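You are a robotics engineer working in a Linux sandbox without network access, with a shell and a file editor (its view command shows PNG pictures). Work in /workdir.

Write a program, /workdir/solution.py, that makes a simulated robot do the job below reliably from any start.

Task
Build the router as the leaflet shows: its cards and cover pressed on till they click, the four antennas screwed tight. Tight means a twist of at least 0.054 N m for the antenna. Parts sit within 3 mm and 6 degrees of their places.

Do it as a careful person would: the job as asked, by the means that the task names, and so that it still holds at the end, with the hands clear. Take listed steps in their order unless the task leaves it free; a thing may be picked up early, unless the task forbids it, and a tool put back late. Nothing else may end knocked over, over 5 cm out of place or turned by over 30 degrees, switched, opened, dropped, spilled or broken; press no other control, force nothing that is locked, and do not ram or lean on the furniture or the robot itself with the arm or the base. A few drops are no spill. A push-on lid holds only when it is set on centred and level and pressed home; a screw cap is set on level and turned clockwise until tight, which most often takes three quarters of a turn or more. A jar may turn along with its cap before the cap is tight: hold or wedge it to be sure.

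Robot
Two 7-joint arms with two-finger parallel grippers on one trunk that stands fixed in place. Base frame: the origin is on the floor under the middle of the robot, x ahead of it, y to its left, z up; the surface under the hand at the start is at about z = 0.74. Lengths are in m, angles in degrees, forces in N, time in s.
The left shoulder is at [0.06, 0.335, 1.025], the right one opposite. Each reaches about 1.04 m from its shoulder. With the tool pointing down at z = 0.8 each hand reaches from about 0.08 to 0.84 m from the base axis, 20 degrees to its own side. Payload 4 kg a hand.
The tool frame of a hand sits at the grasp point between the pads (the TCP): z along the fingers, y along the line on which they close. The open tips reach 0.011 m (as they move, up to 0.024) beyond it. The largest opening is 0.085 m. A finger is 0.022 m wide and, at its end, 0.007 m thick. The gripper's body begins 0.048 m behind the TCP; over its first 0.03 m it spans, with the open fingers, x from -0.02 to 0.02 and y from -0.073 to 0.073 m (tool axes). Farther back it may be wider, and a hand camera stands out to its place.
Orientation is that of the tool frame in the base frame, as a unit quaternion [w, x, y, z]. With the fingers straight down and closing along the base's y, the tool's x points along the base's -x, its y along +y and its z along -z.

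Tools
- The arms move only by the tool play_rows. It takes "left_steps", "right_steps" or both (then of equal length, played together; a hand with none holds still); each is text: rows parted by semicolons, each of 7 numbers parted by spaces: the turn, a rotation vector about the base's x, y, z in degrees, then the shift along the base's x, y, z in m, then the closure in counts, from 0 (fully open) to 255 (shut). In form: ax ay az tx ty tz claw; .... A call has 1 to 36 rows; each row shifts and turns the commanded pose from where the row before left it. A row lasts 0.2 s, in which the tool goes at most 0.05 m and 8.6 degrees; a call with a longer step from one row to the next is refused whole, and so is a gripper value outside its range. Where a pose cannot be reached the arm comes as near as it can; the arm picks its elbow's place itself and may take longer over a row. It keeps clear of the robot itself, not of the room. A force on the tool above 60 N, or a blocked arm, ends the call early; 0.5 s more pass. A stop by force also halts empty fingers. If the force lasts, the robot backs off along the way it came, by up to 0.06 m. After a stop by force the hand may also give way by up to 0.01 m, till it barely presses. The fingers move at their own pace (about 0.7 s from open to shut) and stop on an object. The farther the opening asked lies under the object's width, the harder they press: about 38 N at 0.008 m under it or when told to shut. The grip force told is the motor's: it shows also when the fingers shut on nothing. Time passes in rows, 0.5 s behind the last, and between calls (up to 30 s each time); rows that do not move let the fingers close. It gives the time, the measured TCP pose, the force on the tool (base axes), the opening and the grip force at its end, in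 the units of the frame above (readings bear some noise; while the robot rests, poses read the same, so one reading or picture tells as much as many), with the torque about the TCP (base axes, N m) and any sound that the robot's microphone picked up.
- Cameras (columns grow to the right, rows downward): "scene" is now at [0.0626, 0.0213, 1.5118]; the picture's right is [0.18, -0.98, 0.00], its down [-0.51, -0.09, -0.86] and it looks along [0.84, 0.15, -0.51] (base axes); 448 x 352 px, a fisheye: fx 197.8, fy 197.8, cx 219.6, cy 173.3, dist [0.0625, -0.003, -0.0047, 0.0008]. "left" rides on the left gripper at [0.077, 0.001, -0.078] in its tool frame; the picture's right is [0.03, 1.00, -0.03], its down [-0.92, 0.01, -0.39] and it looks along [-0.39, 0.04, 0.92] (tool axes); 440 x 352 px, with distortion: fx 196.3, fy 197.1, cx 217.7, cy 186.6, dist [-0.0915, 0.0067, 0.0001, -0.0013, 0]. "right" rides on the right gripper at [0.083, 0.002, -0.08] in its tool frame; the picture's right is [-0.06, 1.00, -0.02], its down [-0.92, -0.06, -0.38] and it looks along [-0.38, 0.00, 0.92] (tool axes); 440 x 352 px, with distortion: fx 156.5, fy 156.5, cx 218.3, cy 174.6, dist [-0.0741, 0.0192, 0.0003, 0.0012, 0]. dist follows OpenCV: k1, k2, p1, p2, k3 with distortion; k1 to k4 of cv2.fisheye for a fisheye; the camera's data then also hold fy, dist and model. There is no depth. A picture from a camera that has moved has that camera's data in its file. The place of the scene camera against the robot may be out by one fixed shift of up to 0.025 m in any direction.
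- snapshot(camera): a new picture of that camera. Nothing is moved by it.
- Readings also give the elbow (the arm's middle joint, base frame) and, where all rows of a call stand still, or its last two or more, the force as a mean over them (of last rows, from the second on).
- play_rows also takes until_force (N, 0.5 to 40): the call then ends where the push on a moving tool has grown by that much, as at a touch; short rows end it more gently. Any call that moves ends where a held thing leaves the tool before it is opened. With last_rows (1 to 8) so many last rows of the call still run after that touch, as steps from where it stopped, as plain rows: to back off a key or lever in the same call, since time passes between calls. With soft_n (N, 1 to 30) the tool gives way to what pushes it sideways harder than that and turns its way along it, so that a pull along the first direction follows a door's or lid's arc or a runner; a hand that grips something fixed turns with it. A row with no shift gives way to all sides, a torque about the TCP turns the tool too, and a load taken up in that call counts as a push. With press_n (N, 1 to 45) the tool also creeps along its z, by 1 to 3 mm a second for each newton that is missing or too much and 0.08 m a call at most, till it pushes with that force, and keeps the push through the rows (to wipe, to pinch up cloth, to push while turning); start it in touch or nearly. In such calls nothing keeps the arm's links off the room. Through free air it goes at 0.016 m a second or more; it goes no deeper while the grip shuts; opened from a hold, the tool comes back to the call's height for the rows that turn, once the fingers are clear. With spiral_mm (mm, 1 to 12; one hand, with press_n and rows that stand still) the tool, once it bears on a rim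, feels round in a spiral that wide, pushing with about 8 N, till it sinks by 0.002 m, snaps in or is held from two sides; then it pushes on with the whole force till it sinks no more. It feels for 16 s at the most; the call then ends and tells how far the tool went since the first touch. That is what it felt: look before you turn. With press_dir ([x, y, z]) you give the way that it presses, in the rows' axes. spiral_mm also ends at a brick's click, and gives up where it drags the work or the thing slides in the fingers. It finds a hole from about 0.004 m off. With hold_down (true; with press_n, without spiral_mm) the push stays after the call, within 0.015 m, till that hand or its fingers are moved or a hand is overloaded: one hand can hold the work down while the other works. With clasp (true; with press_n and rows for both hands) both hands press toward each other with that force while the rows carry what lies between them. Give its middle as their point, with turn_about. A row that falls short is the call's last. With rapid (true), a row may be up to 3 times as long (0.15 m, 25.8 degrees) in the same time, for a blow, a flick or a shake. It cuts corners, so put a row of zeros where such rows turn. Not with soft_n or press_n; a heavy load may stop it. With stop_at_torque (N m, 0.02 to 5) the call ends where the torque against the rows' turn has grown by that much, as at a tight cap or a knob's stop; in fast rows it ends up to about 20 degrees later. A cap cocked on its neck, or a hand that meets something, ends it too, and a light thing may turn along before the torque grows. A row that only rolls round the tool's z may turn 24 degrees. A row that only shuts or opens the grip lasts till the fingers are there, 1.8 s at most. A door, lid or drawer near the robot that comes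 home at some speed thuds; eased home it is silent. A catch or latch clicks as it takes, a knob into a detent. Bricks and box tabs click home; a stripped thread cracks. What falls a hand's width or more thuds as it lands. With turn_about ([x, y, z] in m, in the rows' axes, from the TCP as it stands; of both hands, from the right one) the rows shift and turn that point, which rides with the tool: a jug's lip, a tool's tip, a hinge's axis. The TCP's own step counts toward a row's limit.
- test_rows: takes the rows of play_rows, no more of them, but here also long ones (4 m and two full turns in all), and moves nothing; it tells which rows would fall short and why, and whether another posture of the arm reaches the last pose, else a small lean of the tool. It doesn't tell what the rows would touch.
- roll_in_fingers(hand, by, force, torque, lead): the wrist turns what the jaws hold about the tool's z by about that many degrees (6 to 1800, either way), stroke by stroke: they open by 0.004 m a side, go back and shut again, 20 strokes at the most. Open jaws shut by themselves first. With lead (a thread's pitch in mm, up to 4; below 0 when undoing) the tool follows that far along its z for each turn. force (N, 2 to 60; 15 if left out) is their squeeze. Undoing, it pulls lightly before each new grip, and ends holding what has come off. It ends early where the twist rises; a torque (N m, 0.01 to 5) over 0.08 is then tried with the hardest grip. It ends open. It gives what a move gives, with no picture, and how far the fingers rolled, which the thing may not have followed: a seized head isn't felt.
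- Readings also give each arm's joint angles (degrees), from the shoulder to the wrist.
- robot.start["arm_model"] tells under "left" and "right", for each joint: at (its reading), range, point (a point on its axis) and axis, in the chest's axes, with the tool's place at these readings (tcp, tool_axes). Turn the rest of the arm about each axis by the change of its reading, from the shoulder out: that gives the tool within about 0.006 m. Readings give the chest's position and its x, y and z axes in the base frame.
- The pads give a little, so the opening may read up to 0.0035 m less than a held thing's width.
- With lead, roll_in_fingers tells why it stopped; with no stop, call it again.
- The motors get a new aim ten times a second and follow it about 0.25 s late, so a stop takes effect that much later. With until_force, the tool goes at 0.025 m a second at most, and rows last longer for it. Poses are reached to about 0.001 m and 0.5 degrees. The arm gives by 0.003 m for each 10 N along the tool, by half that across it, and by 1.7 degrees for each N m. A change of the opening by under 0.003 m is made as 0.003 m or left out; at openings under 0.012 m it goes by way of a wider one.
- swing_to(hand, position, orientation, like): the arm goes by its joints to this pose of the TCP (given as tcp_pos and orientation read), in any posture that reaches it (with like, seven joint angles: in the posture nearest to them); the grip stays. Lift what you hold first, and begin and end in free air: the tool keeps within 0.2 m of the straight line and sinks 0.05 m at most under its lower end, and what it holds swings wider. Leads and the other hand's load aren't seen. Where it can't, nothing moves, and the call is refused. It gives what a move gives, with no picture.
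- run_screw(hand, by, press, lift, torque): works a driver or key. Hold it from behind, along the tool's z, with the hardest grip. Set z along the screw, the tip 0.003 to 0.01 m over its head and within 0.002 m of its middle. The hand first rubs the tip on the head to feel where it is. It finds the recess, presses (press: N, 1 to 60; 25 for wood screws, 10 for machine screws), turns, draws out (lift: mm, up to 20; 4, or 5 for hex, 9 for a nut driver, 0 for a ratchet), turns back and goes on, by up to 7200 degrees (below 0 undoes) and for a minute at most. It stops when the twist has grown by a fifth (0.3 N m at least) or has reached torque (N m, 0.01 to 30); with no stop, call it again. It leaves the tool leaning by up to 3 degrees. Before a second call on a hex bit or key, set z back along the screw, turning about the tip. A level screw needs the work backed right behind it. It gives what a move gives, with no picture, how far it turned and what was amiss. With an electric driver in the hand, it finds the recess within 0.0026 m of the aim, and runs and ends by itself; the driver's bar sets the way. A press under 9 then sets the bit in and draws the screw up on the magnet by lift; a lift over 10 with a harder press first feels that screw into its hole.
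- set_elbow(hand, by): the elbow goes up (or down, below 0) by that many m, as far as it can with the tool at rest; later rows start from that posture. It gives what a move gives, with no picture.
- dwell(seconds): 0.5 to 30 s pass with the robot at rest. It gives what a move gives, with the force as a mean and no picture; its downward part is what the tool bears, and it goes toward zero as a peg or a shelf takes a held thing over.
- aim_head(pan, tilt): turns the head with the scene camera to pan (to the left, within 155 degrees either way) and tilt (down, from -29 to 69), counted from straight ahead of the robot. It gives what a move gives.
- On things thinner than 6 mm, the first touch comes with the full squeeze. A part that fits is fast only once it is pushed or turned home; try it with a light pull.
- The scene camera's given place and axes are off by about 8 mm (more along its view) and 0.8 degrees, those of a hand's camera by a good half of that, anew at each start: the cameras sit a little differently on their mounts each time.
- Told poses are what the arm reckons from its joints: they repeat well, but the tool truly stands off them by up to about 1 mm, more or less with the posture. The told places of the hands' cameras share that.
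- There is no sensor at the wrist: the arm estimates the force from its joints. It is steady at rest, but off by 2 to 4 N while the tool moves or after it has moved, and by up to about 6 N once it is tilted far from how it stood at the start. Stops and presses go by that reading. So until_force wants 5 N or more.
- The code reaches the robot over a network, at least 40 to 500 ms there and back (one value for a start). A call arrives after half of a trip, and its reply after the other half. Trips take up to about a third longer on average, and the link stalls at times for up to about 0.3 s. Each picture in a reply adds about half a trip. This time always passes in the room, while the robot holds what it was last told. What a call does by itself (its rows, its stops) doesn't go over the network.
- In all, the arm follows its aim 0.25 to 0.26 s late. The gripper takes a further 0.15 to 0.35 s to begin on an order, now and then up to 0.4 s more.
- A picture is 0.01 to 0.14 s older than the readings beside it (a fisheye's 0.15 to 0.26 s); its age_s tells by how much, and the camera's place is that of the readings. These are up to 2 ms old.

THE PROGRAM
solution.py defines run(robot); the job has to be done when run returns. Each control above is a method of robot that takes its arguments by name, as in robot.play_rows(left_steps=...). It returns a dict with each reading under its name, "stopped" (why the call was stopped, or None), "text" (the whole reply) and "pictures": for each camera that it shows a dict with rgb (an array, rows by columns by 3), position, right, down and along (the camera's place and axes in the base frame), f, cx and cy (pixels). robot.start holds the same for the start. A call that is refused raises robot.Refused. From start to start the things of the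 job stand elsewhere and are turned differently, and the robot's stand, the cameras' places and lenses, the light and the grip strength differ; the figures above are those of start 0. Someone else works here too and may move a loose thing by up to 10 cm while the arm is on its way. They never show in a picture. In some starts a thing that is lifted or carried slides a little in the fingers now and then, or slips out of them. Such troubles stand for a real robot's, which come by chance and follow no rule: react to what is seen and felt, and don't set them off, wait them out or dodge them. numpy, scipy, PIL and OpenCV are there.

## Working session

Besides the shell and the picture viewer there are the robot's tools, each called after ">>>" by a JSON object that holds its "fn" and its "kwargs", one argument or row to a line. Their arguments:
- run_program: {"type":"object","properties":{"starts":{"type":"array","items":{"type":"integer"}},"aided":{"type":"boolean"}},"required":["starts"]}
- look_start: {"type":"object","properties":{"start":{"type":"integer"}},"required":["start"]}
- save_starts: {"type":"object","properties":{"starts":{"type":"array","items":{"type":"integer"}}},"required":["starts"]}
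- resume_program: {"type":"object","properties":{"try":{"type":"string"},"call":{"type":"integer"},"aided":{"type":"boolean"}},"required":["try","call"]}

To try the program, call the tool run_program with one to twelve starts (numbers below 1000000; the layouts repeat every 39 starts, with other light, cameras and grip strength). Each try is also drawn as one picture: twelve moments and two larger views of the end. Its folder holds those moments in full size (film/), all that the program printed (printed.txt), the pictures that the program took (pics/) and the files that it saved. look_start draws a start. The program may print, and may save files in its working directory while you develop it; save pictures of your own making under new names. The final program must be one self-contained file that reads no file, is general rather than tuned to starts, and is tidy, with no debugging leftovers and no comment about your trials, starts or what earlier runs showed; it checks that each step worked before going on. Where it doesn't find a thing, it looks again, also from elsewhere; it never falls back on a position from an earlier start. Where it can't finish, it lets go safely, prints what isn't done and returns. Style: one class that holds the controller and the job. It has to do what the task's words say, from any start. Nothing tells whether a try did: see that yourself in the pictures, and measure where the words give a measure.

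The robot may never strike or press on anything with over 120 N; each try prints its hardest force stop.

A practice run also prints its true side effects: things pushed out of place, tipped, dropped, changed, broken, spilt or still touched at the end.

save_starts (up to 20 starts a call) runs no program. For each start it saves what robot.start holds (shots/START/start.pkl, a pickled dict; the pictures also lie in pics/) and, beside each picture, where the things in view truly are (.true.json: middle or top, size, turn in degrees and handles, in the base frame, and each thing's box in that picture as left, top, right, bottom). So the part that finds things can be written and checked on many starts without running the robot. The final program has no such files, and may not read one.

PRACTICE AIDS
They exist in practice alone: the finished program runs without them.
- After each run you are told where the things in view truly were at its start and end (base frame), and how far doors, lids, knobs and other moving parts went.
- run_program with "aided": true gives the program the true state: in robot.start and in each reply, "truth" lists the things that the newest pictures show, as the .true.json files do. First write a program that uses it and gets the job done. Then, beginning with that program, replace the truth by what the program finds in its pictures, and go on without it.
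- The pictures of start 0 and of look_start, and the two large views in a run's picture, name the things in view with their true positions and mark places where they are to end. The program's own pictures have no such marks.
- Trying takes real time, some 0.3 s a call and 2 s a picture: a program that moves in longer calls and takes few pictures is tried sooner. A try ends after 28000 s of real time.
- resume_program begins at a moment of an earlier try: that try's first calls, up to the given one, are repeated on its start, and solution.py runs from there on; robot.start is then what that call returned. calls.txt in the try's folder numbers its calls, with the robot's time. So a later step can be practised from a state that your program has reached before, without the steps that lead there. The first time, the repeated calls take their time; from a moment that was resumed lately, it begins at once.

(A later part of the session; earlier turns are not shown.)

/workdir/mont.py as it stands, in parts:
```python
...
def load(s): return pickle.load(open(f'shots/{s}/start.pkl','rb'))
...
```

View /workdir/v/a.png

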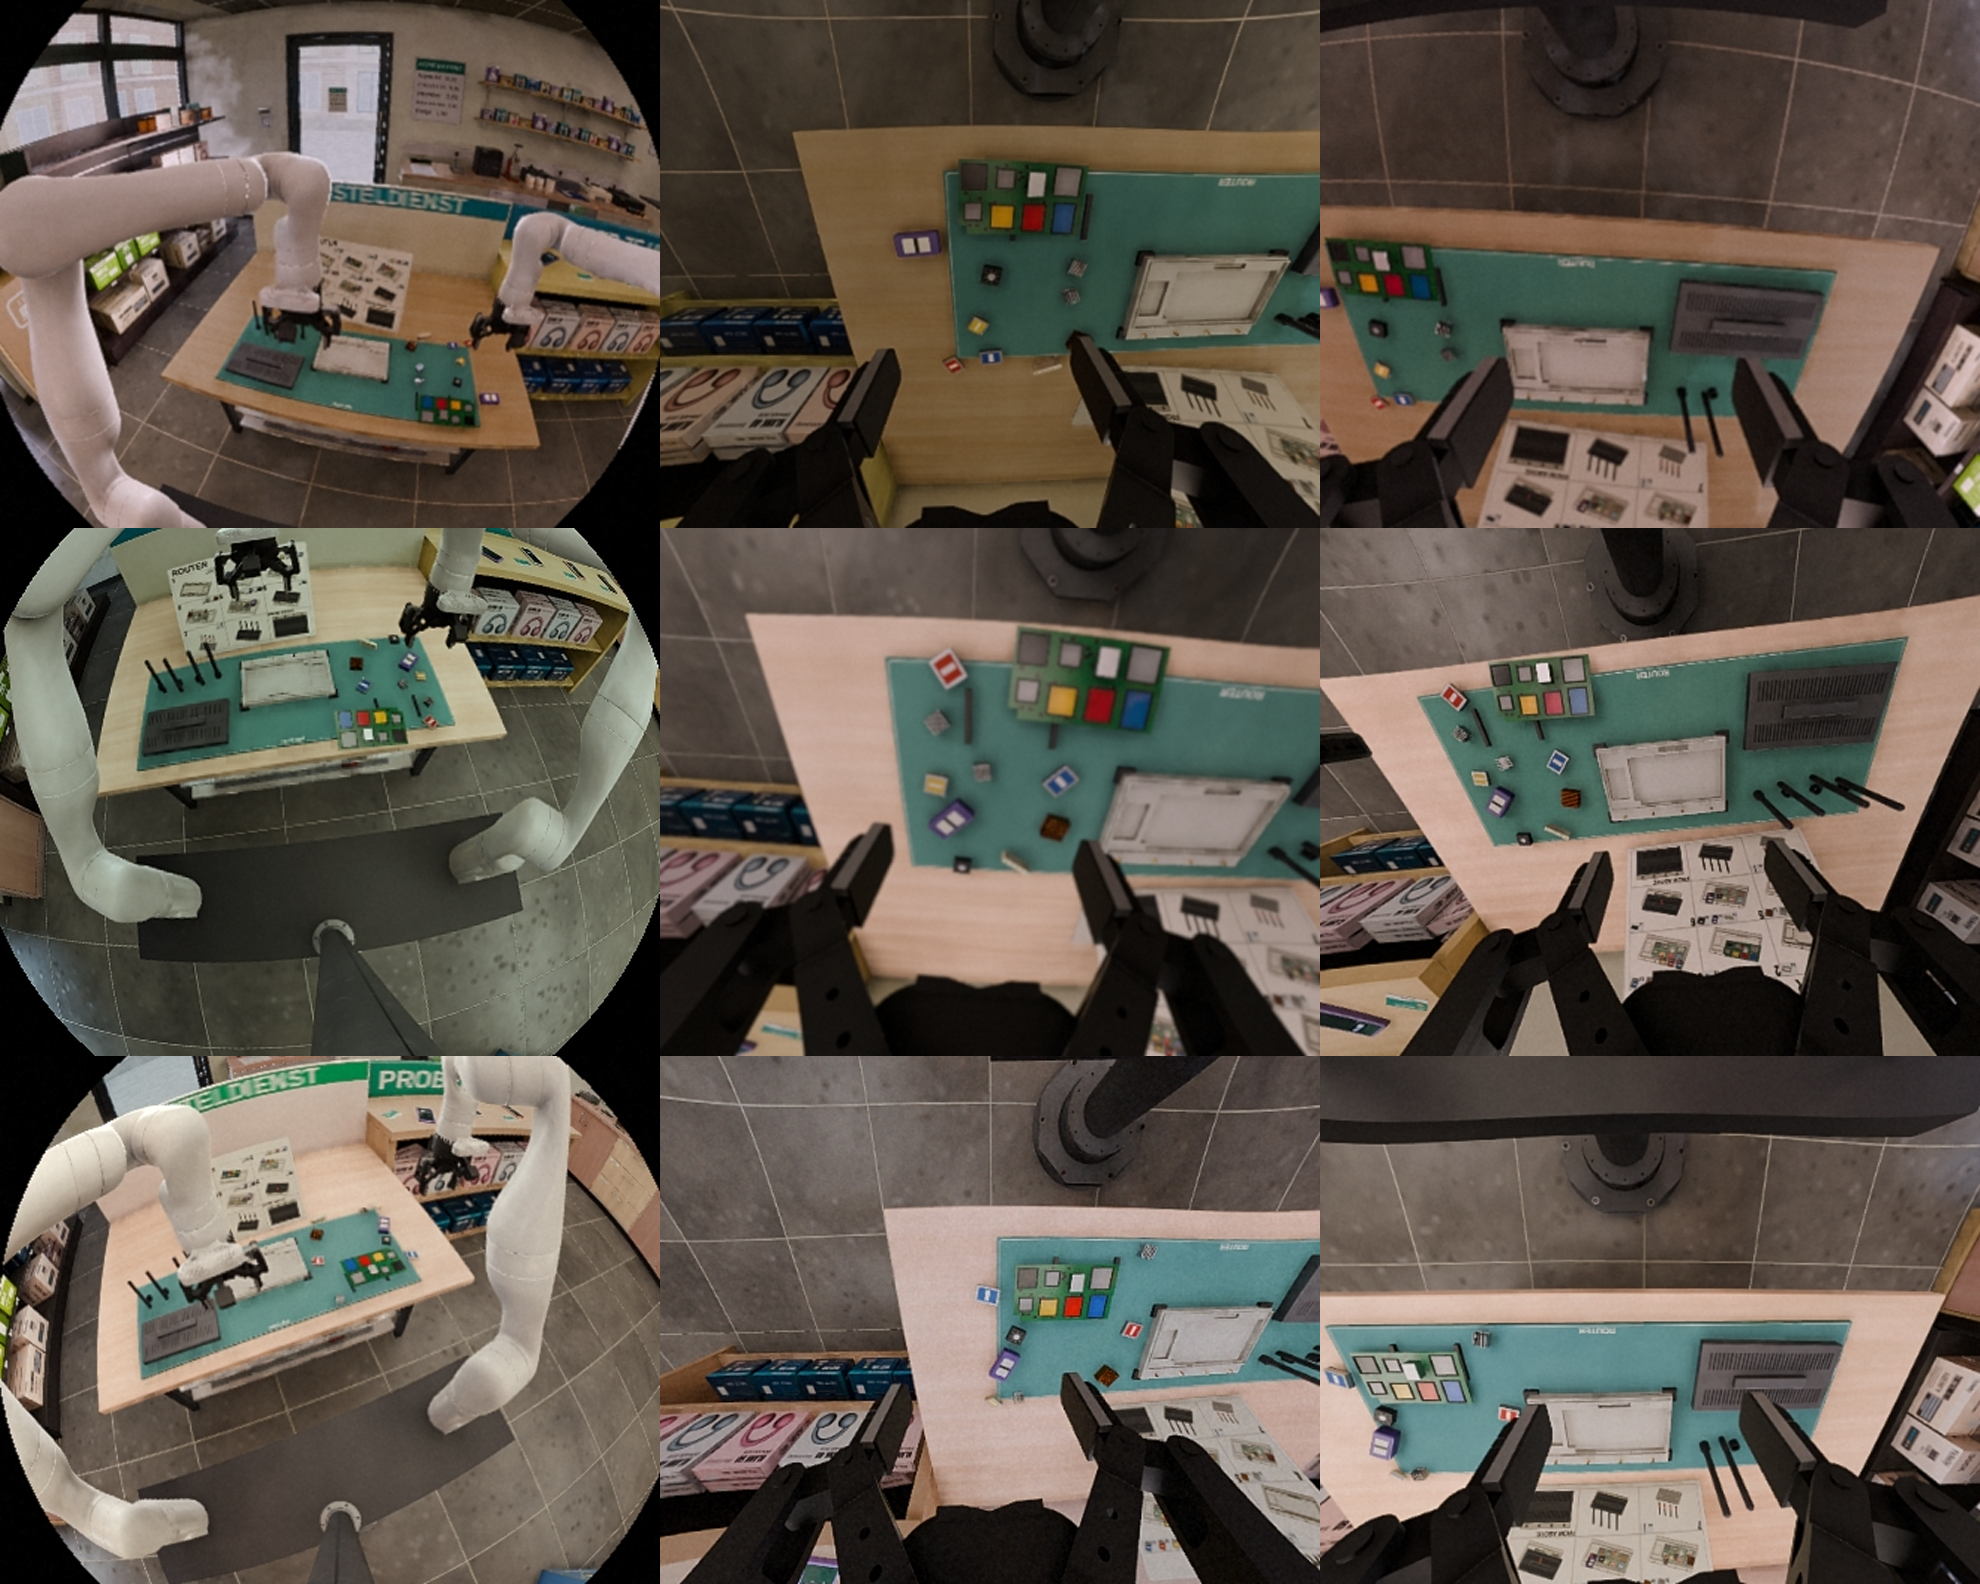

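```bash
cd /workdir && cat > base.py <<'E'
import numpy as np, pickle, os, math
from scipy.spatial.transform import Rotation as Rot
DOWN = np.array([[-1.,0,0],[0,1,0],[0,0,-1]])
def rz(a): return Rot.from_euler('z',a,degrees=True).as_matrix()
def ry(a): return Rot.from_euler('y',a,degrees=True).as_matrix()
def rx(a): return Rot.from_euler('x',a,degrees=True).as_matrix()
class B:
    def __init__(s,robot):
        s.r=robot; s.last=robot.start; s.claw={'left':0,'right':0}; s.log=[]
    def pose(s,h):
        q=s.last[h+'_orientation']
        return np.array(s.last[h+'_tcp_pos']),Rot.from_quat([q[1],q[2],q[3],q[0]]).as_matrix()
    def move(s,h,p,R=None,claw=None,v=0.045,w=8,hold=0,**kw):
        p0,R0=s.pose(h)
        if R is None: R=R0
        if claw is not None: s.claw[h]=claw
        d=np.array(p)-p0; rv=Rot.from_matrix(R@R0.T).as_rotvec(degrees=True)
        n=max(1,math.ceil(np.linalg.norm(d)/v),math.ceil(np.linalg.norm(rv)/w))
        rows=['%.4f %.4f %.4f %.5f %.5f %.5f %d'%(*(rv/n),*(d/n),s.claw[h])]*n+['0 0 0 0 0 0 %d'%s.claw[h]]*hold
        s.last=s.r.play_rows(**{h+'_steps':';'.join(rows)},**kw)
        if s.last['stopped']: print('STOP',s.last['stopped'])
        return s.last
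    def snap(s,c,tag=''):
        r=s.r.snapshot(camera=c)
        s.log.append(dict(tag=tag,cam=c,pic=r['pictures'][c],truth=r.get('truth'),state={k:v for k,v in s.last.items() if k not in('pictures','truth')}))
        return r
    def save(s):
        pickle.dump(s.log,open('log.pkl','wb'))
    def mount(s,h):
        st=s.r.start; q=st[h+'_orientation']; R=Rot.from_quat([q[1],q[2],q[3],q[0]]).as_matrix(); pic=st['pictures'][h]
        return R.T@(pic['position']-np.array(st[h+'_tcp_pos'])), R.T@np.array([pic['right'],pic['down'],pic['along']]).T
    def lookat(s,h,pt,dist,R,tag=''):
        c,M=s.mount(h)
        p=np.array(pt)-R@M[:,2]*dist-R@c
        s.move(h,p,R); return s.snap(h,tag)
E
cat base.py > solution.py; cat >> solution.py <<'E'
def run(robot):
    b=B(robot)
    print(os.getcwd(), os.listdir('.'))
    r=b.lookat('left',[0.80,0.16,0.75],0.33,ry(10)@DOWN,'leaf')
    print(b.last['text']); print(b.last.keys()); print(r['text']); print(r.keys())
    for x in (0.72,0.82,0.92):
        for y in (0.08,0.2):
            b.lookat('left',[x,y,0.75],0.2,ry(10)@DOWN,'leaf')
    b.lookat('left',[0.56,0.06,0.76],0.22,ry(22)@DOWN,'shell')
    b.lookat('left',[0.56,0.06,0.76],0.2,ry(-15)@DOWN,'shell')
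    b.move('left',[0.45,0.1,1.0],DOWN)
    b.lookat('left',[0.43,0.32,0.78],0.25,ry(22)@DOWN,'cover')
    b.lookat('left',[0.57,0.34,0.8],0.25,ry(-30)@DOWN,'ant')
    b.lookat('right',[0.416,-0.317,0.77],0.17,ry(22)@DOWN,'board')
    b.lookat('right',[0.416,-0.317,0.77],0.2,ry(-25)@DOWN,'board')
    b.lookat('right',[0.62,-0.27,0.76],0.17,ry(22)@DOWN,'parts')
    b.lookat('right',[0.65,-0.16,0.76],0.17,ry(22)@DOWN,'parts')
    b.lookat('right',[0.65,-0.16,0.76],0.17,ry(-15)@DOWN,'parts')
    b.save()
E
```

```text
(no output)
```

>>> {"fn": "run_program", "kwargs": {
  "starts": [5],
  "aided": true
}}

```text
start 5: the program ran to its end; ended at 35 s after 33 calls; force stops 0; side effects: none; picture: runs/003_start5/film.png
truly, at the start (base frame, m): main board middle [0.416, -0.317, 0.768], turned 87.0 degrees; copper heat sink middle [0.61, -0.104, 0.765], turned -53.0 degrees; small heat sink middle [0.501, -0.342, 0.764], turned -146.0 degrees; small heat sink middle [0.679, -0.119, 0.764], turned 79.0 degrees; cooling fan middle [0.638, -0.258, 0.762], turned 21.0 degrees; backup battery middle [0.697, -0.304, 0.766], turned 86.0 degrees; light guide middle [0.677, -0.169, 0.766], turned 81.0 degrees; blue radio card middle [0.607, -0.186, 0.761], turned 66.0 degrees; red radio card middle [0.701, -0.199, 0.761], turned 88.0 degrees; yellow radio card middle [0.55, -0.316, 0.761], turned 160.0 degrees; router cover middle [0.43, 0.322, 0.771], turned -86.0 degrees; antenna middle [0.563, 0.439, 0.822], turned -54.0 degrees; antenna middle [0.579, 0.399, 0.822], turned -26.0 degrees; antenna middle [0.569, 0.29, 0.822], turned -103.0 degrees; antenna middle [0.593, 0.254, 0.822], turned -84.0 degrees; teal router board middle [0.524,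 0.059, 0.76], turned -84.0 degrees
truly, at the end (base frame, m): main board middle [0.416, -0.317, 0.768], turned 87.0 degrees; copper heat sink middle [0.61, -0.104, 0.765], turned -53.0 degrees; small heat sink middle [0.679, -0.119, 0.764], turned 79.0 degrees; cooling fan middle [0.638, -0.258, 0.762], turned 21.0 degrees; backup battery middle [0.697, -0.304, 0.766], turned 86.0 degrees; light guide middle [0.677, -0.169, 0.766], turned 81.0 degrees; blue radio card middle [0.607, -0.186, 0.761], turned 66.0 degrees; red radio card middle [0.701, -0.199, 0.761], turned 88.0 degrees; yellow radio card middle [0.55, -0.316, 0.761], turned 160.0 degrees; router cover middle [0.43, 0.322, 0.771], turned -86.0 degrees; antenna middle [0.563, 0.439, 0.822], turned -54.0 degrees; antenna middle [0.579, 0.399, 0.822], turned -26.0 degrees; antenna middle [0.569, 0.29, 0.822], turned -103.0 degrees; antenna middle [0.593, 0.254, 0.822], turned -84.0 degrees; router shell middle [0.561, 0.063, 0.769], turned -84.0 degrees; teal router board middle [0.524, 0.059, 0.76], turned -84.0 degrees
/workdir/runs/003_start5 ['.link', 'solution.py', 'printed.txt', 'pics']
time_s: 2.3
left_tcp_pos: [0.673, 0.1226, 0.9961]
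left_orientation: [-0.053, -0.001, 0.999, -0.001]
left_ft_force: [-1.0, 0.6, -0.4]
left_moment: [-0.08, -0.13, -0.02]
left_gripper_width: 0.0853
left_grip_force: 0.1
left_joint angles: [16.6, 64.8, -17.5, 7.6, 14.3, 113.6, 160.1]
left_elbow: [0.426, 0.2269, 1.205]
left hand out of reach, approached as far as the arm can: row 6 (row 6: joint 6 at its end (1 is at the shoulder); short by 0.017 m and 0.0 degrees)
right_tcp_pos: [0.5584, -0.3336, 1.0056]
right_orientation: [0.002, 0.0, 1.0, 0.0]
right_ft_force: [-0.3, 0.1, 0.1]
right_moment: [-0.02, -0.03, 0.04]
right_gripper_width: 0.0853
right_grip_force: 0.0
right_joint angles: [30.7, 34.3, 54.9, 79.2, -28.0, 80.4, -156.1]
right_elbow: [0.272, -0.214, 1.3691]
left joints allow a turn about the tool's z of: [10.0, -330.0]
chest position: [0.0001, 0.0001, 1.0246]
chest axes: [[1.0, 0.0, 0.0], [0.0, 1.0, 0.0], [0.0, 0.0, 1.0]]
head pan, tilt: [-18.7, 50.6]
dict_keys(['stopped', 'text', 'time_s', 'left_tcp_pos', 'left_orientation', 'left_ft_force', 'left_moment', 'left_gripper_width', 'left_grip_force', 'left_joint angles', 'left_elbow', 'left hand out of reach, approached as far as the arm can', 'right_tcp_pos', 'right_orientation', 'right_ft_force', 'right_moment', 'right_gripper_width', 'right_grip_force', 'right_joint angles', 'right_elbow', "left joints allow a turn about the tool's z of", 'chest position', 'chest axes', 'head pan, tilt', 'truth', 'pictures'])
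taken
dict_keys(['stopped', 'text', 'taken', 'truth', 'pictures'])
```

```bash
cd /workdir && ls -R runs/003_start5 | head -120; cat runs/003_start5/calls.txt | cut -c1-200; cat > showlog.py <<'E'
import pickle,sys,cv2,numpy as np
L=pickle.load(open(sys.argv[1]+'/log.pkl','rb'))
idx=list(map(int,sys.argv[4:])) or range(len(L))
sc=float(sys.argv[3])
ims=[]
for i in idx:
    im=cv2.resize(L[i]['pic']['rgb'],(int(440*sc),int(352*sc)),interpolation=cv2.INTER_CUBIC).copy()
    cv2.putText(im,f"{i} {L[i]['tag']}",(5,20),0,0.7,(255,255,0),2); ims.append(im)
n=max(1,int(2000//(440*sc)))
n=min(n,len(ims))
while len(ims)%n: ims.append(ims[0]*0)
cv2.imwrite(sys.argv[2],np.vstack([np.hstack(ims[i:i+n]) for i in range(0,len(ims),n)])[:,:,::-1])
E
python3 showlog.py runs/003_start5 v/a.png 1.5 0 1 2 3 4 5 6;python3 showlog.py runs/003_start5 v/b.png 1.5 7 8 9 10 11 12 13 14 15
```

```text
runs/003_start5:
calls.txt
film
film.png
log.pkl
pics
printed.txt
solution.py

runs/003_start5/film:
00_0s.png
01_8s.png
02_8s.png
03_16s.png
04_16s.png
05_22s.png
06_22s.png
07_28s.png
08_28s.png
09_33s.png
10_33s.png
11_35s.png

runs/003_start5/pics:
000_left.json
000_left.png
000_right.json
000_right.png
000_scene.json
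000_scene.png
002_left.json
002_left.png
004_left.json
004_left.png
007_left.json
007_left.png
009_left.json
009_left.png
011_left.json
011_left.png
013_left.json
013_left.png
015_left.json
015_left.png
018_left.json
018_left.png
020_left.json
020_left.png
024_left.json
024_left.png
026_left.json
026_left.png
028_right.json
028_right.png
031_right.json
031_right.png
033_right.json
033_right.png
036_right.json
036_right.png
038_right.json
038_right.png
1 2.3 s play_rows
2 2.3 s snapshot
3 3.1 s play_rows
4 3.1 s snapshot
5 8.1 s play_rows
6 8.1 s snapshot
7 8.9 s play_rows
8 9.0 s snapshot
9 9.8 s play_rows
10 9.8 s snapshot
11 10.6 s play_rows
12 10.6 s snapshot
13 11.4 s play_rows
14 11.5 s snapshot
15 16.3 s play_rows
16 16.3 s snapshot
17 18.6 s play_rows
18 18.6 s snapshot
19 20.2 s play_rows
20 21.7 s play_rows
21 21.8 s snapshot
22 23.8 s play_rows
23 23.9 s snapshot
24 25.4 s play_rows
25 25.5 s snapshot
26 27.7 s play_rows
27 27.7 s snapshot
28 30.5 s play_rows
29 30.5 s snapshot
30 33.0 s play_rows
31 33.0 s snapshot
32 34.9 s play_rows
33 35.0 s snapshot
```

View /workdir/v/a.png

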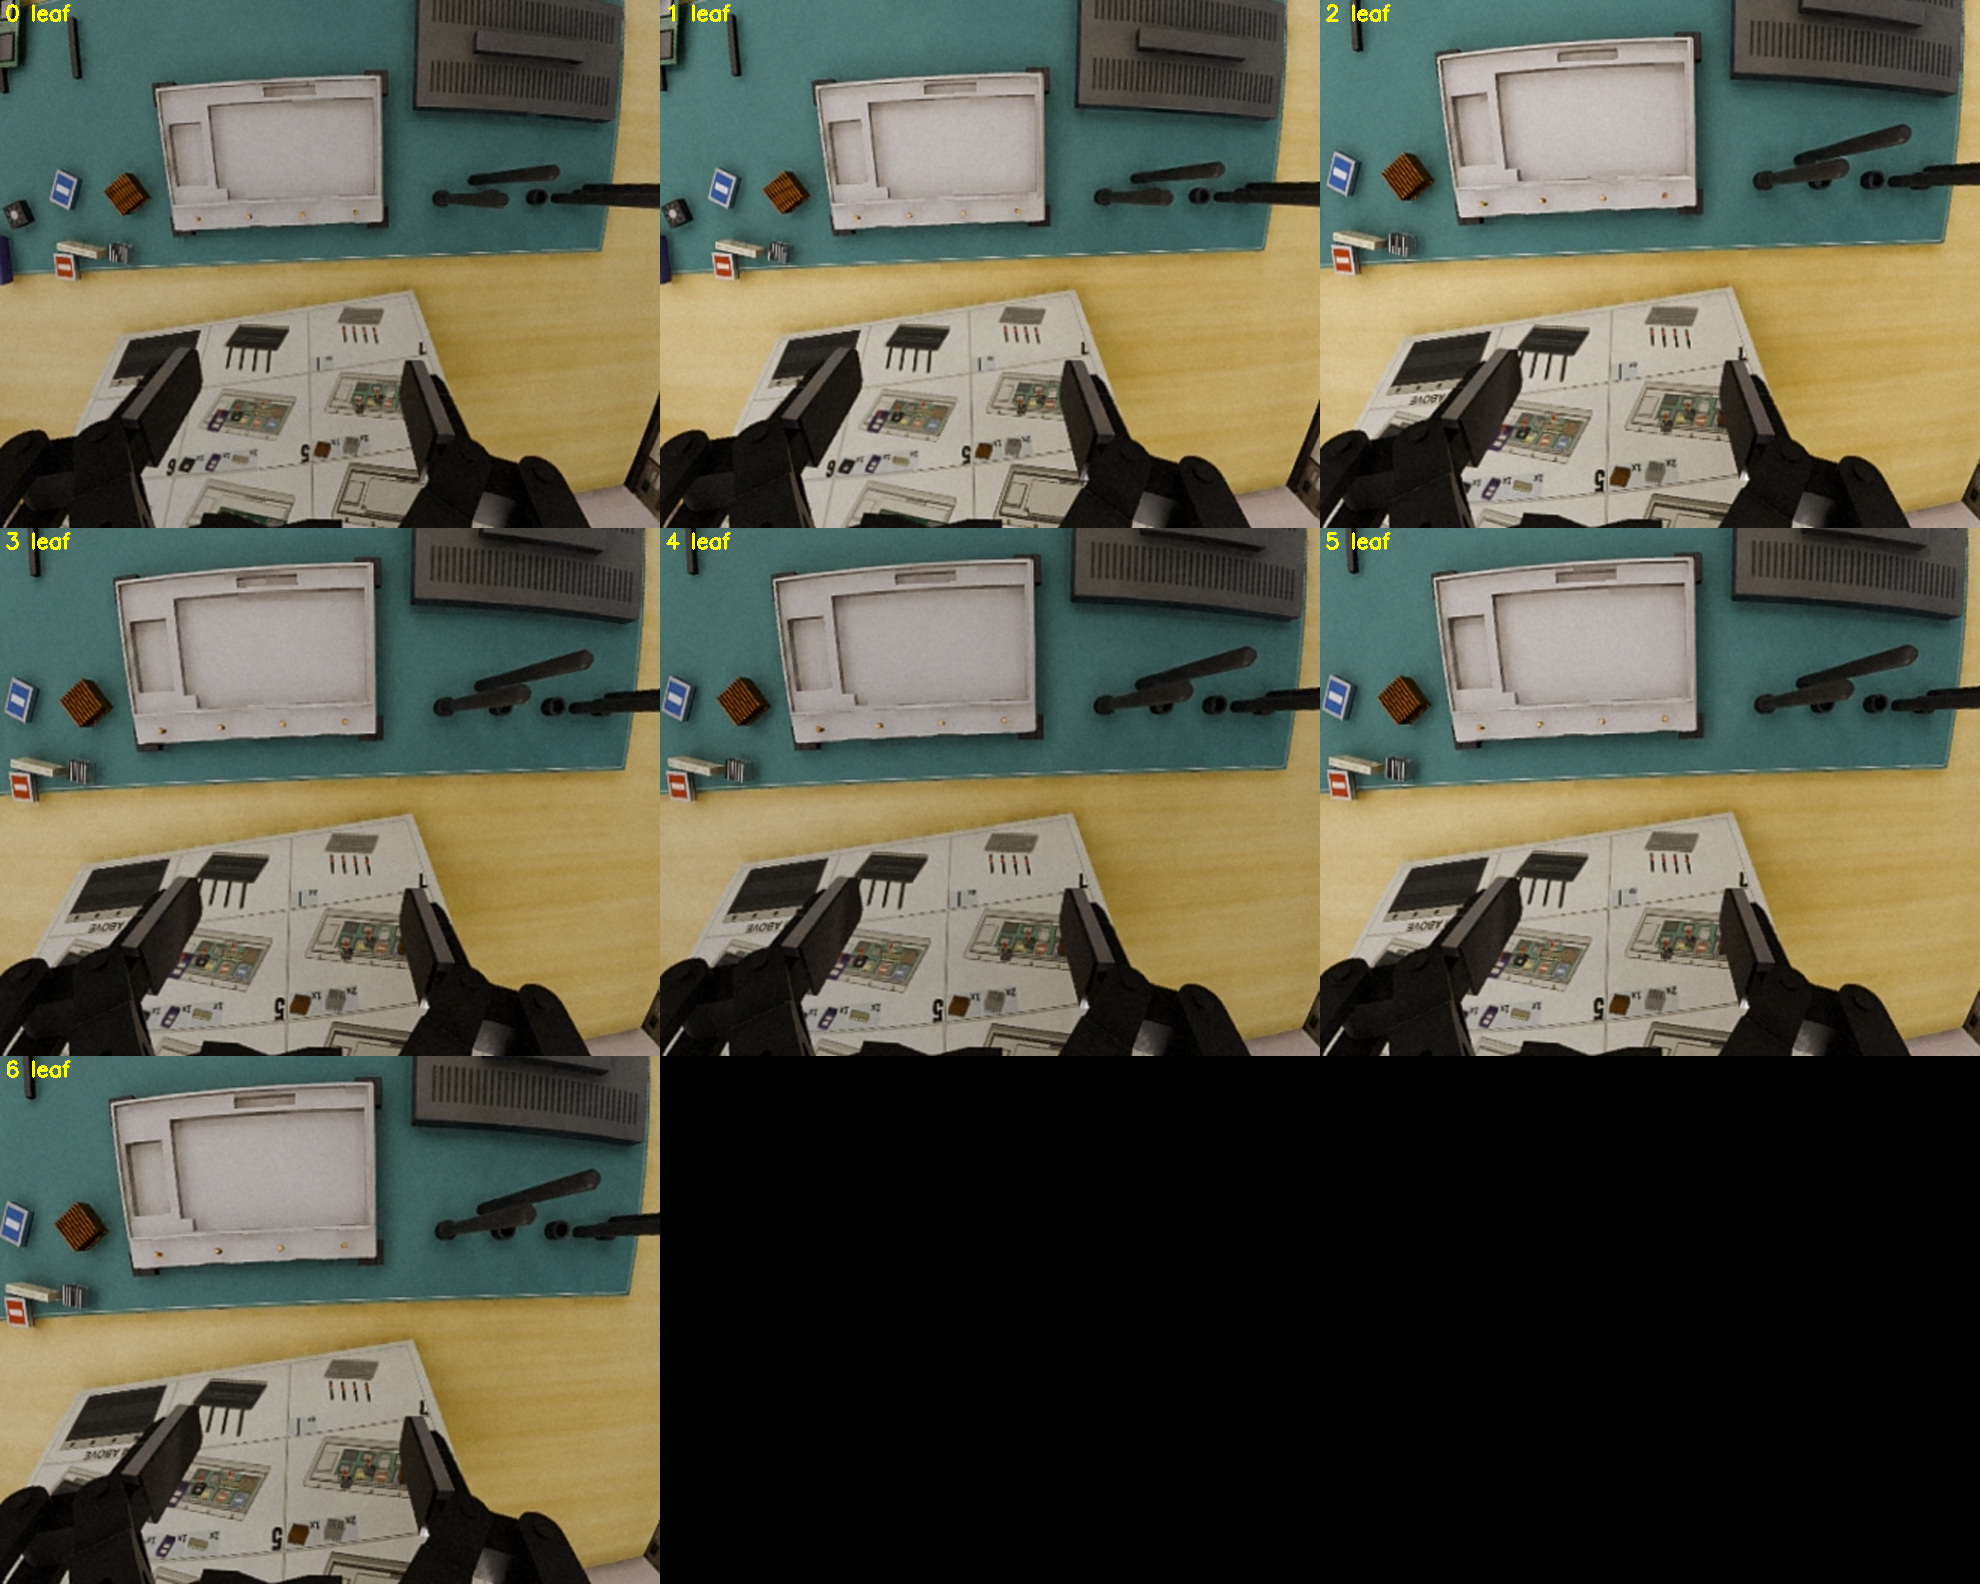

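View /workdir/v/b.png

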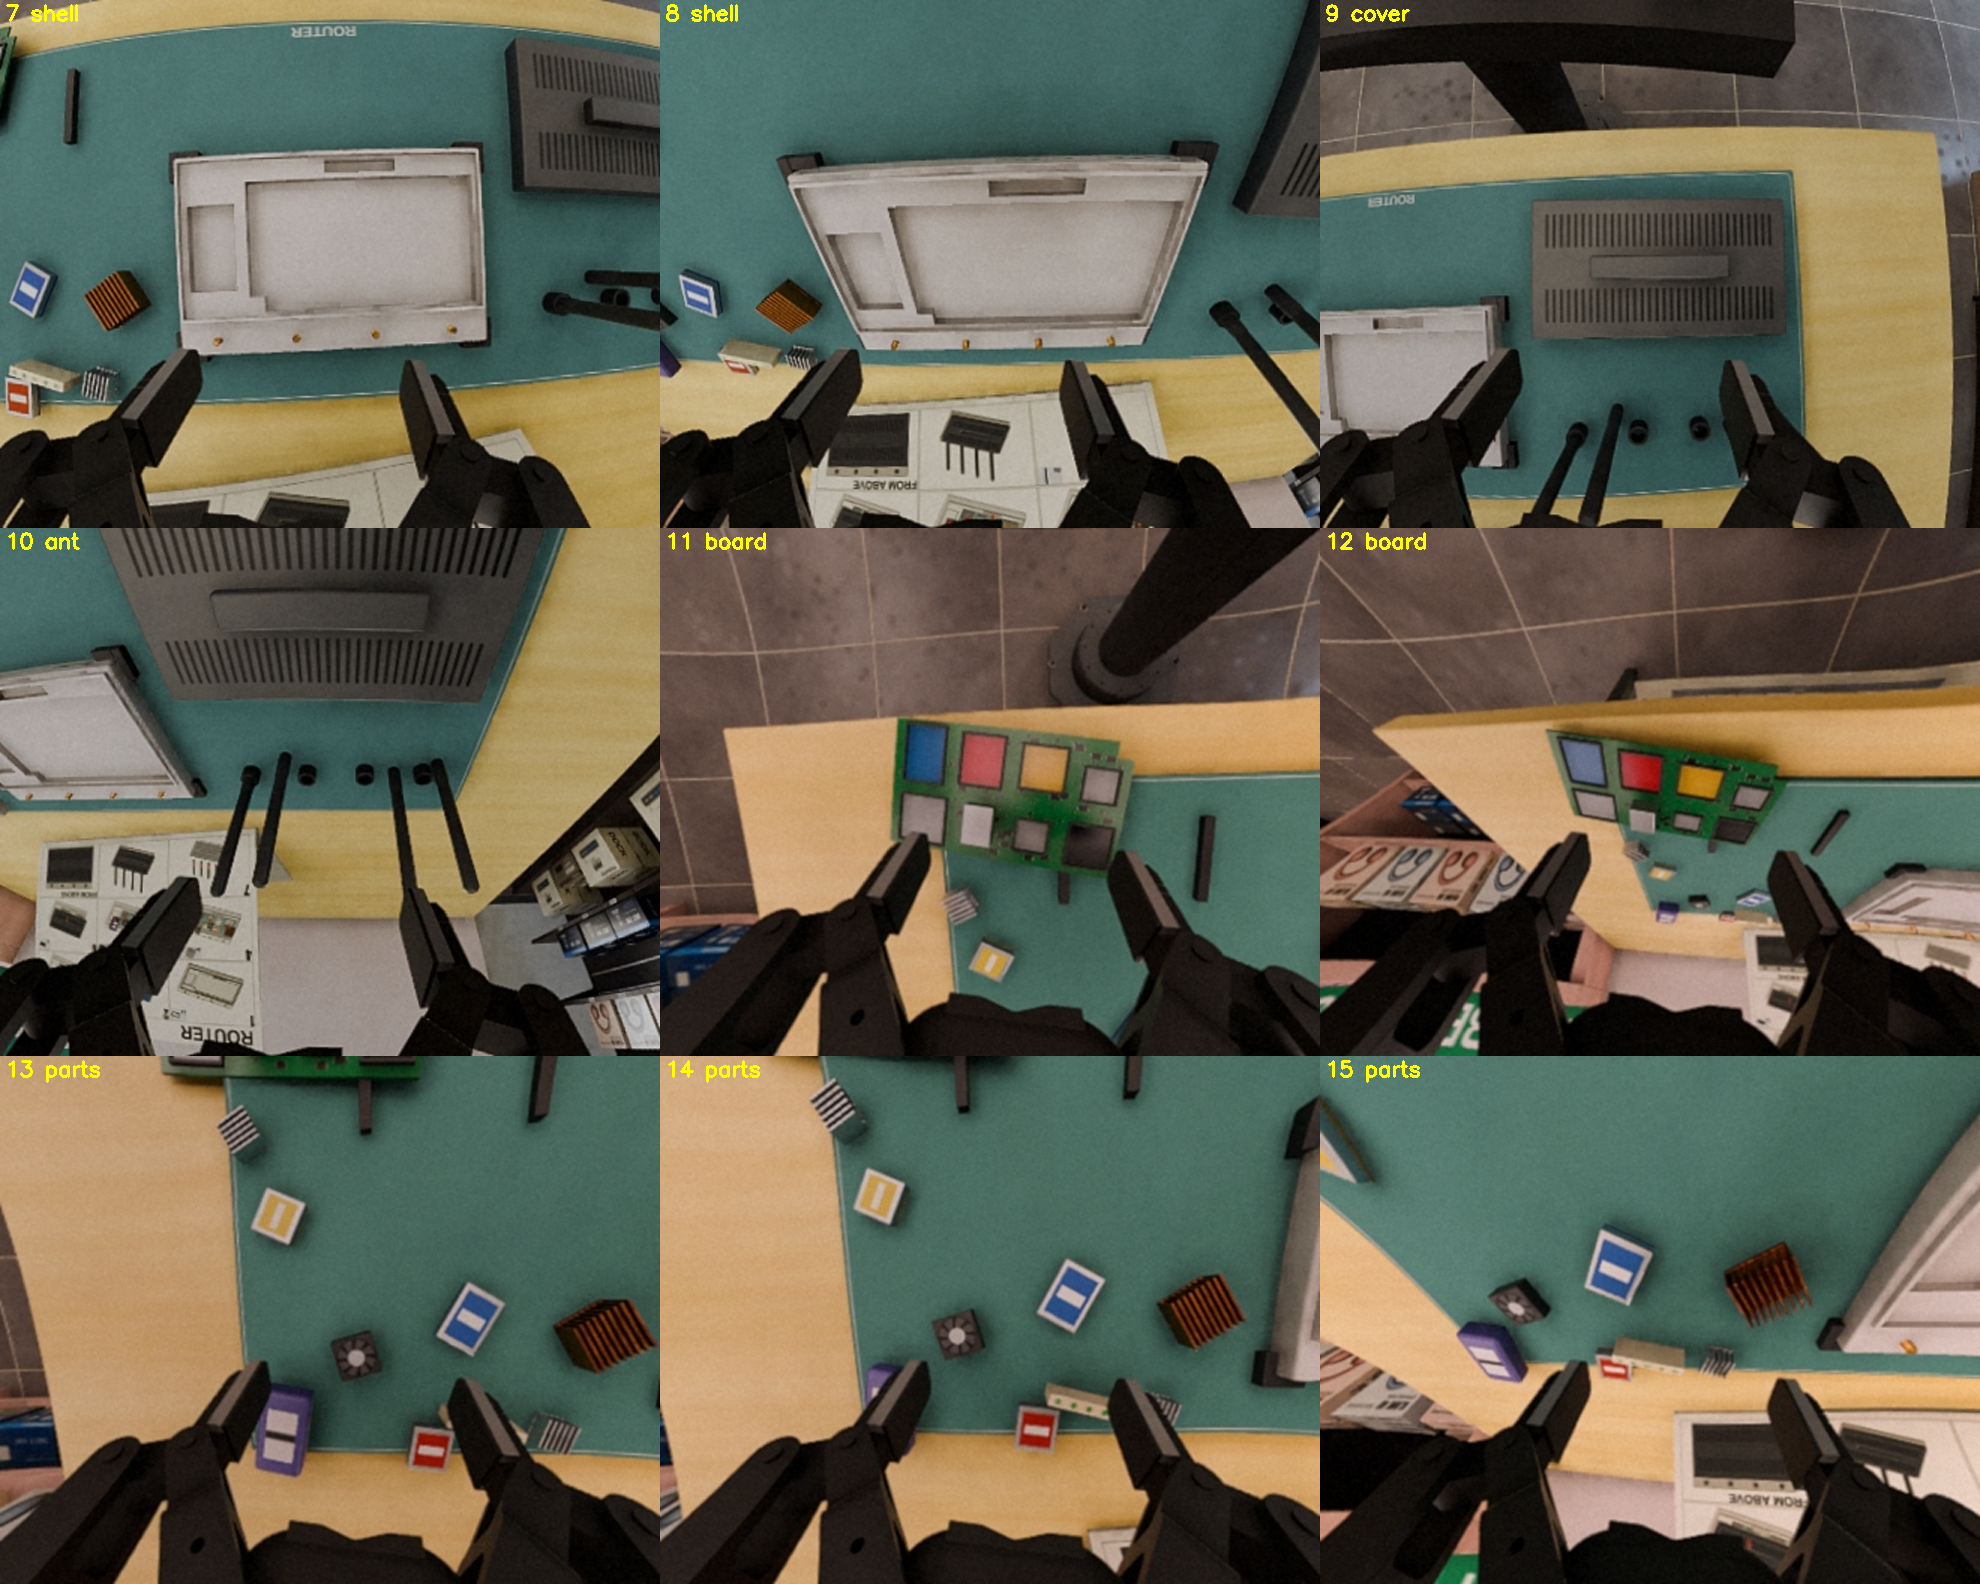

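View /workdir/runs/003_start5/film.png

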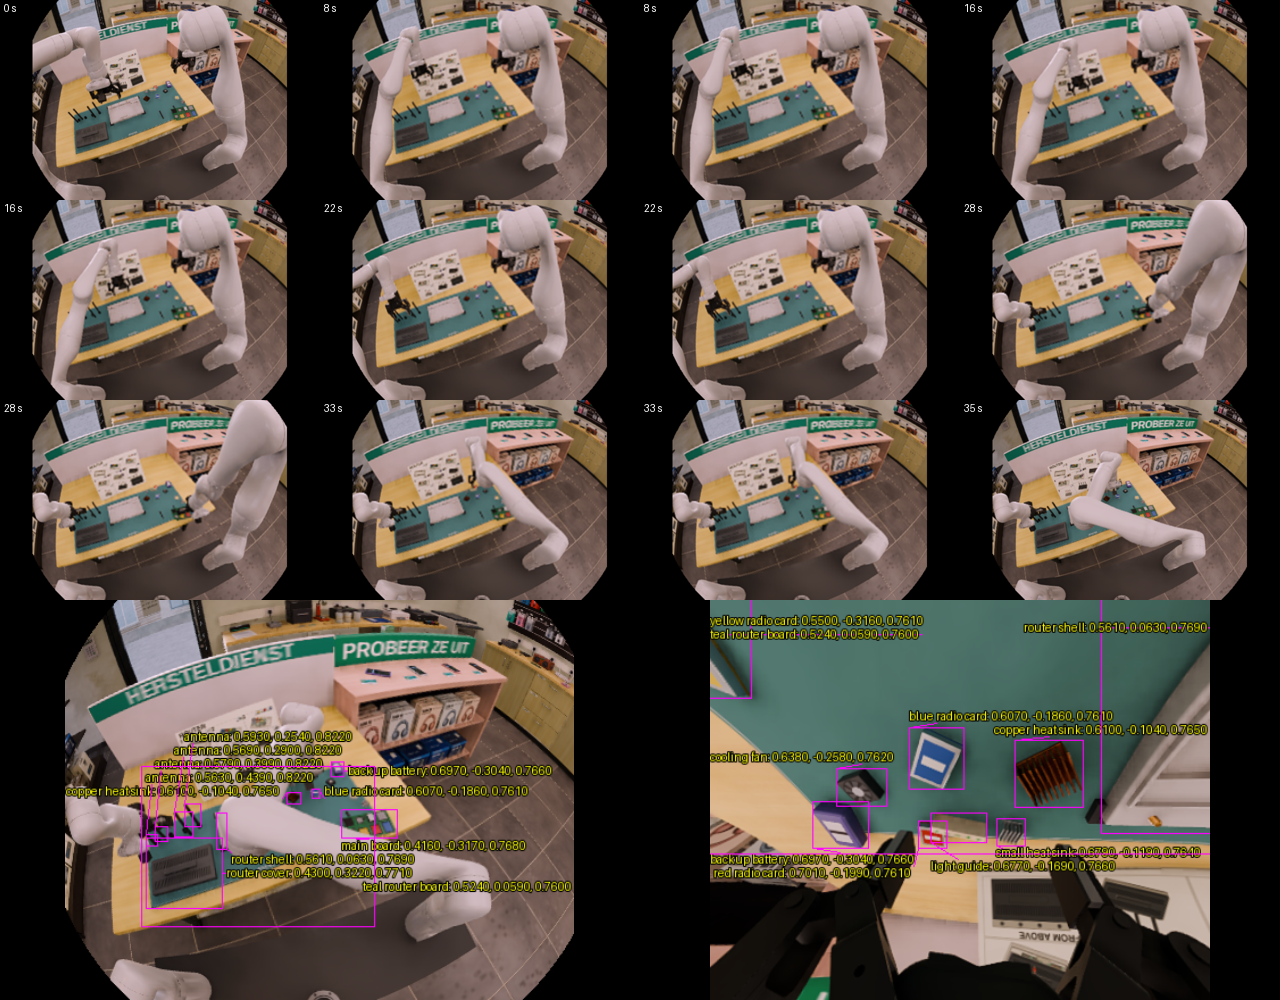

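```bash
cd /workdir && cat > geo.py <<'E'
import numpy as np, cv2, pickle
def K(p): return np.array([[p['f'],0,p['cx']],[0,p['fy'],p['cy']],[0,0,1.]])
def M(p): return np.array([p['right'],p['down'],p['along']]).T
def ray(p,uv):
    n=cv2.undistortPointsIter(np.array(uv,float).reshape(-1,1,2),K(p),np.array(p['dist'],float),None,None,(3,50,1e-9)).reshape(-1,2)
    d=np.c_[n,np.ones(len(n))]@M(p).T
    return d/np.linalg.norm(d,axis=1,keepdims=True)
def proj(p,X):
    c=(np.asarray(X,float)-p['position'])@M(p)
    x=c[...,0]/c[...,2];y=c[...,1]/c[...,2];r2=x*x+y*y
    k1,k2,p1,p2,k3=p['dist']
    g=1+r2*(k1+r2*(k2+r2*k3))
    return np.stack([p['f']*(x*g+2*p1*x*y+p2*(r2+2*x*x))+p['cx'],p['fy']*(y*g+p1*(r2+2*y*y)+2*p2*x*y)+p['cy']],-1)
def tri(obs):
    A=np.zeros((3,3));b=np.zeros(3)
    for p,uv in obs:
        d=ray(p,uv)[0];P=np.eye(3)-np.outer(d,d);A+=P;b+=P@p['position']
    return np.linalg.solve(A,b)
def onz(p,uv,z):
    d=ray(p,uv);return p['position']+d*((z-p['position'][2])/d[:,2:3])
E
python3 - <<'E'
import sys; sys.path.insert(0,'/workdir')
from geo import *
L=pickle.load(open('/workdir/runs/003_start5/log.pkl','rb'))
P=[l['pic'] for l in L]
print(onz(P[0],[[413/1.5,291/1.5],[122/1.5,333/1.5]],0.749))
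# number 7 and '5'
print(tri([(P[0],[422/1.5,349/1.5]),(P[10],[245/1.5,(885-528)/1.5])]))
print(tri([(P[0],[375/1.5,490/1.5]),(P[10],[210/1.5,(983-528)/1.5])]))
print(tri([(P[0],[258/1.5,338/1.5]),(P[10],[133/1.5,(856-528)/1.5])]))
print(L[0]['truth'])
E
```

```text
[[ 0.70739025  0.23296855  0.749     ]
 [ 0.79102596 -0.15377766  0.749     ]]
[0.74776086 0.22679048 0.81712338]
[0.8287206  0.17773182 0.92080691]
[0.769359   0.04024054 0.77321216]
[{'name': 'main board', 'centre': [0.416, -0.317, 0.768], 'size': [0.169, 0.095, 0.015], 'yaw': 87.0, 'tilt': 4, 'foot_top_z': [0.754, 0.782]}, {'name': 'copper heat sink', 'centre': [0.61, -0.104, 0.765], 'size': [0.034, 0.034, 0.017], 'yaw': -53.0, 'tilt': 0, 'foot_top_z': [0.757, 0.774]}, {'name': 'small heat sink', 'centre': [0.501, -0.342, 0.764], 'size': [0.021, 0.021, 0.014], 'yaw': -146.0, 'tilt': 0, 'foot_top_z': [0.757, 0.771]}, {'name': 'small heat sink', 'centre': [0.679, -0.119, 0.764], 'size': [0.021, 0.021, 0.014], 'yaw': 79.0, 'tilt': 0, 'foot_top_z': [0.757, 0.771]}, {'name': 'cooling fan', 'centre': [0.638, -0.258, 0.762], 'size': [0.028, 0.028, 0.011], 'yaw': 21.0, 'tilt': 0, 'foot_top_z': [0.757, 0.768]}, {'name': 'backup battery', 'centre': [0.697, -0.304, 0.766], 'size': [0.035, 0.064, 0.018], 'yaw': 86.0, 'tilt': 0, 'foot_top_z': [0.757, 0.775]}, {'name': 'light guide', 'centre': [0.677, -0.169, 0.766], 'size': [0.052, 0.008, 0.019], 'yaw': 81.0, 'tilt': 0, 'foot_top_z': [0.757, 0.775]}, {'name': 'blue radio card', 'centre': [0.607, -0.186, 0.761], 'size': [0.028, 0.039, 0.008], 'yaw': 66.0, 'tilt': 0, 'foot_top_z': [0.757, 0.765]}, {'name': 'red radio card', 'centre': [0.701, -0.199, 0.761], 'size': [0.028, 0.034, 0.008], 'yaw': 88.0, 'tilt': 0, 'foot_top_z': [0.757, 0.765]}, {'name': 'yellow radio card',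 'centre': [0.55, -0.316, 0.761], 'size': [0.028, 0.028, 0.008], 'yaw': 160.0, 'tilt': 0, 'foot_top_z': [0.757, 0.765]}, {'name': 'router cover', 'centre': [0.43, 0.322, 0.771], 'size': [0.234, 0.127, 0.029], 'yaw': -86.0, 'tilt': 0, 'foot_top_z': [0.757, 0.786]}, {'name': 'antenna', 'centre': [0.563, 0.439, 0.822], 'size': [0.012, 0.012, 0.131], 'yaw': -54.0, 'tilt': 0, 'foot_top_z': [0.757, 0.888]}, {'name': 'antenna', 'centre': [0.579, 0.399, 0.822], 'size': [0.012, 0.012, 0.131], 'yaw': -26.0, 'tilt': 0, 'foot_top_z': [0.757, 0.888]}, {'name': 'antenna', 'centre': [0.569, 0.29, 0.822], 'size': [0.012, 0.012, 0.131], 'yaw': -103.0, 'tilt': 0, 'foot_top_z': [0.757, 0.888]}, {'name': 'antenna', 'centre': [0.593, 0.254, 0.822], 'size': [0.012, 0.012, 0.131], 'yaw': -84.0, 'tilt': 0, 'foot_top_z': [0.757, 0.888]}, {'name': 'router leaflet', 'centre': [0.839, 0.066, 0.874], 'size': [0.394, 0.181, 0.249], 'yaw': -77.0, 'tilt': 0, 'foot_top_z': [0.749, 0.998]}]
```

```bash
cd /workdir && cat base.py > solution.py; cat >> solution.py <<'E'
def run(robot):
    b=B(robot)
    c=np.array([0.835,0.066,0.874]); u=rz(13)@np.array([0,1.,0]); up=rz(13)@np.array([0.574,0,0.819])
    R=rz(13)@ry(-35)@DOWN
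    b.move('left',[0.5,0.05,1.0],R)
    b.lookat('left',c+0.08*up,0.28,R,'leaf')
    for j in (1,0,-1):
        for i in (1,0,-1):
            b.lookat('left',c+u*i*0.127+up*(j*0.095+0.0),0.14,R,'leaf')
            print(b.last['text'].split('right_tcp')[0])
    b.save()
E
```

```text
(no output)
```

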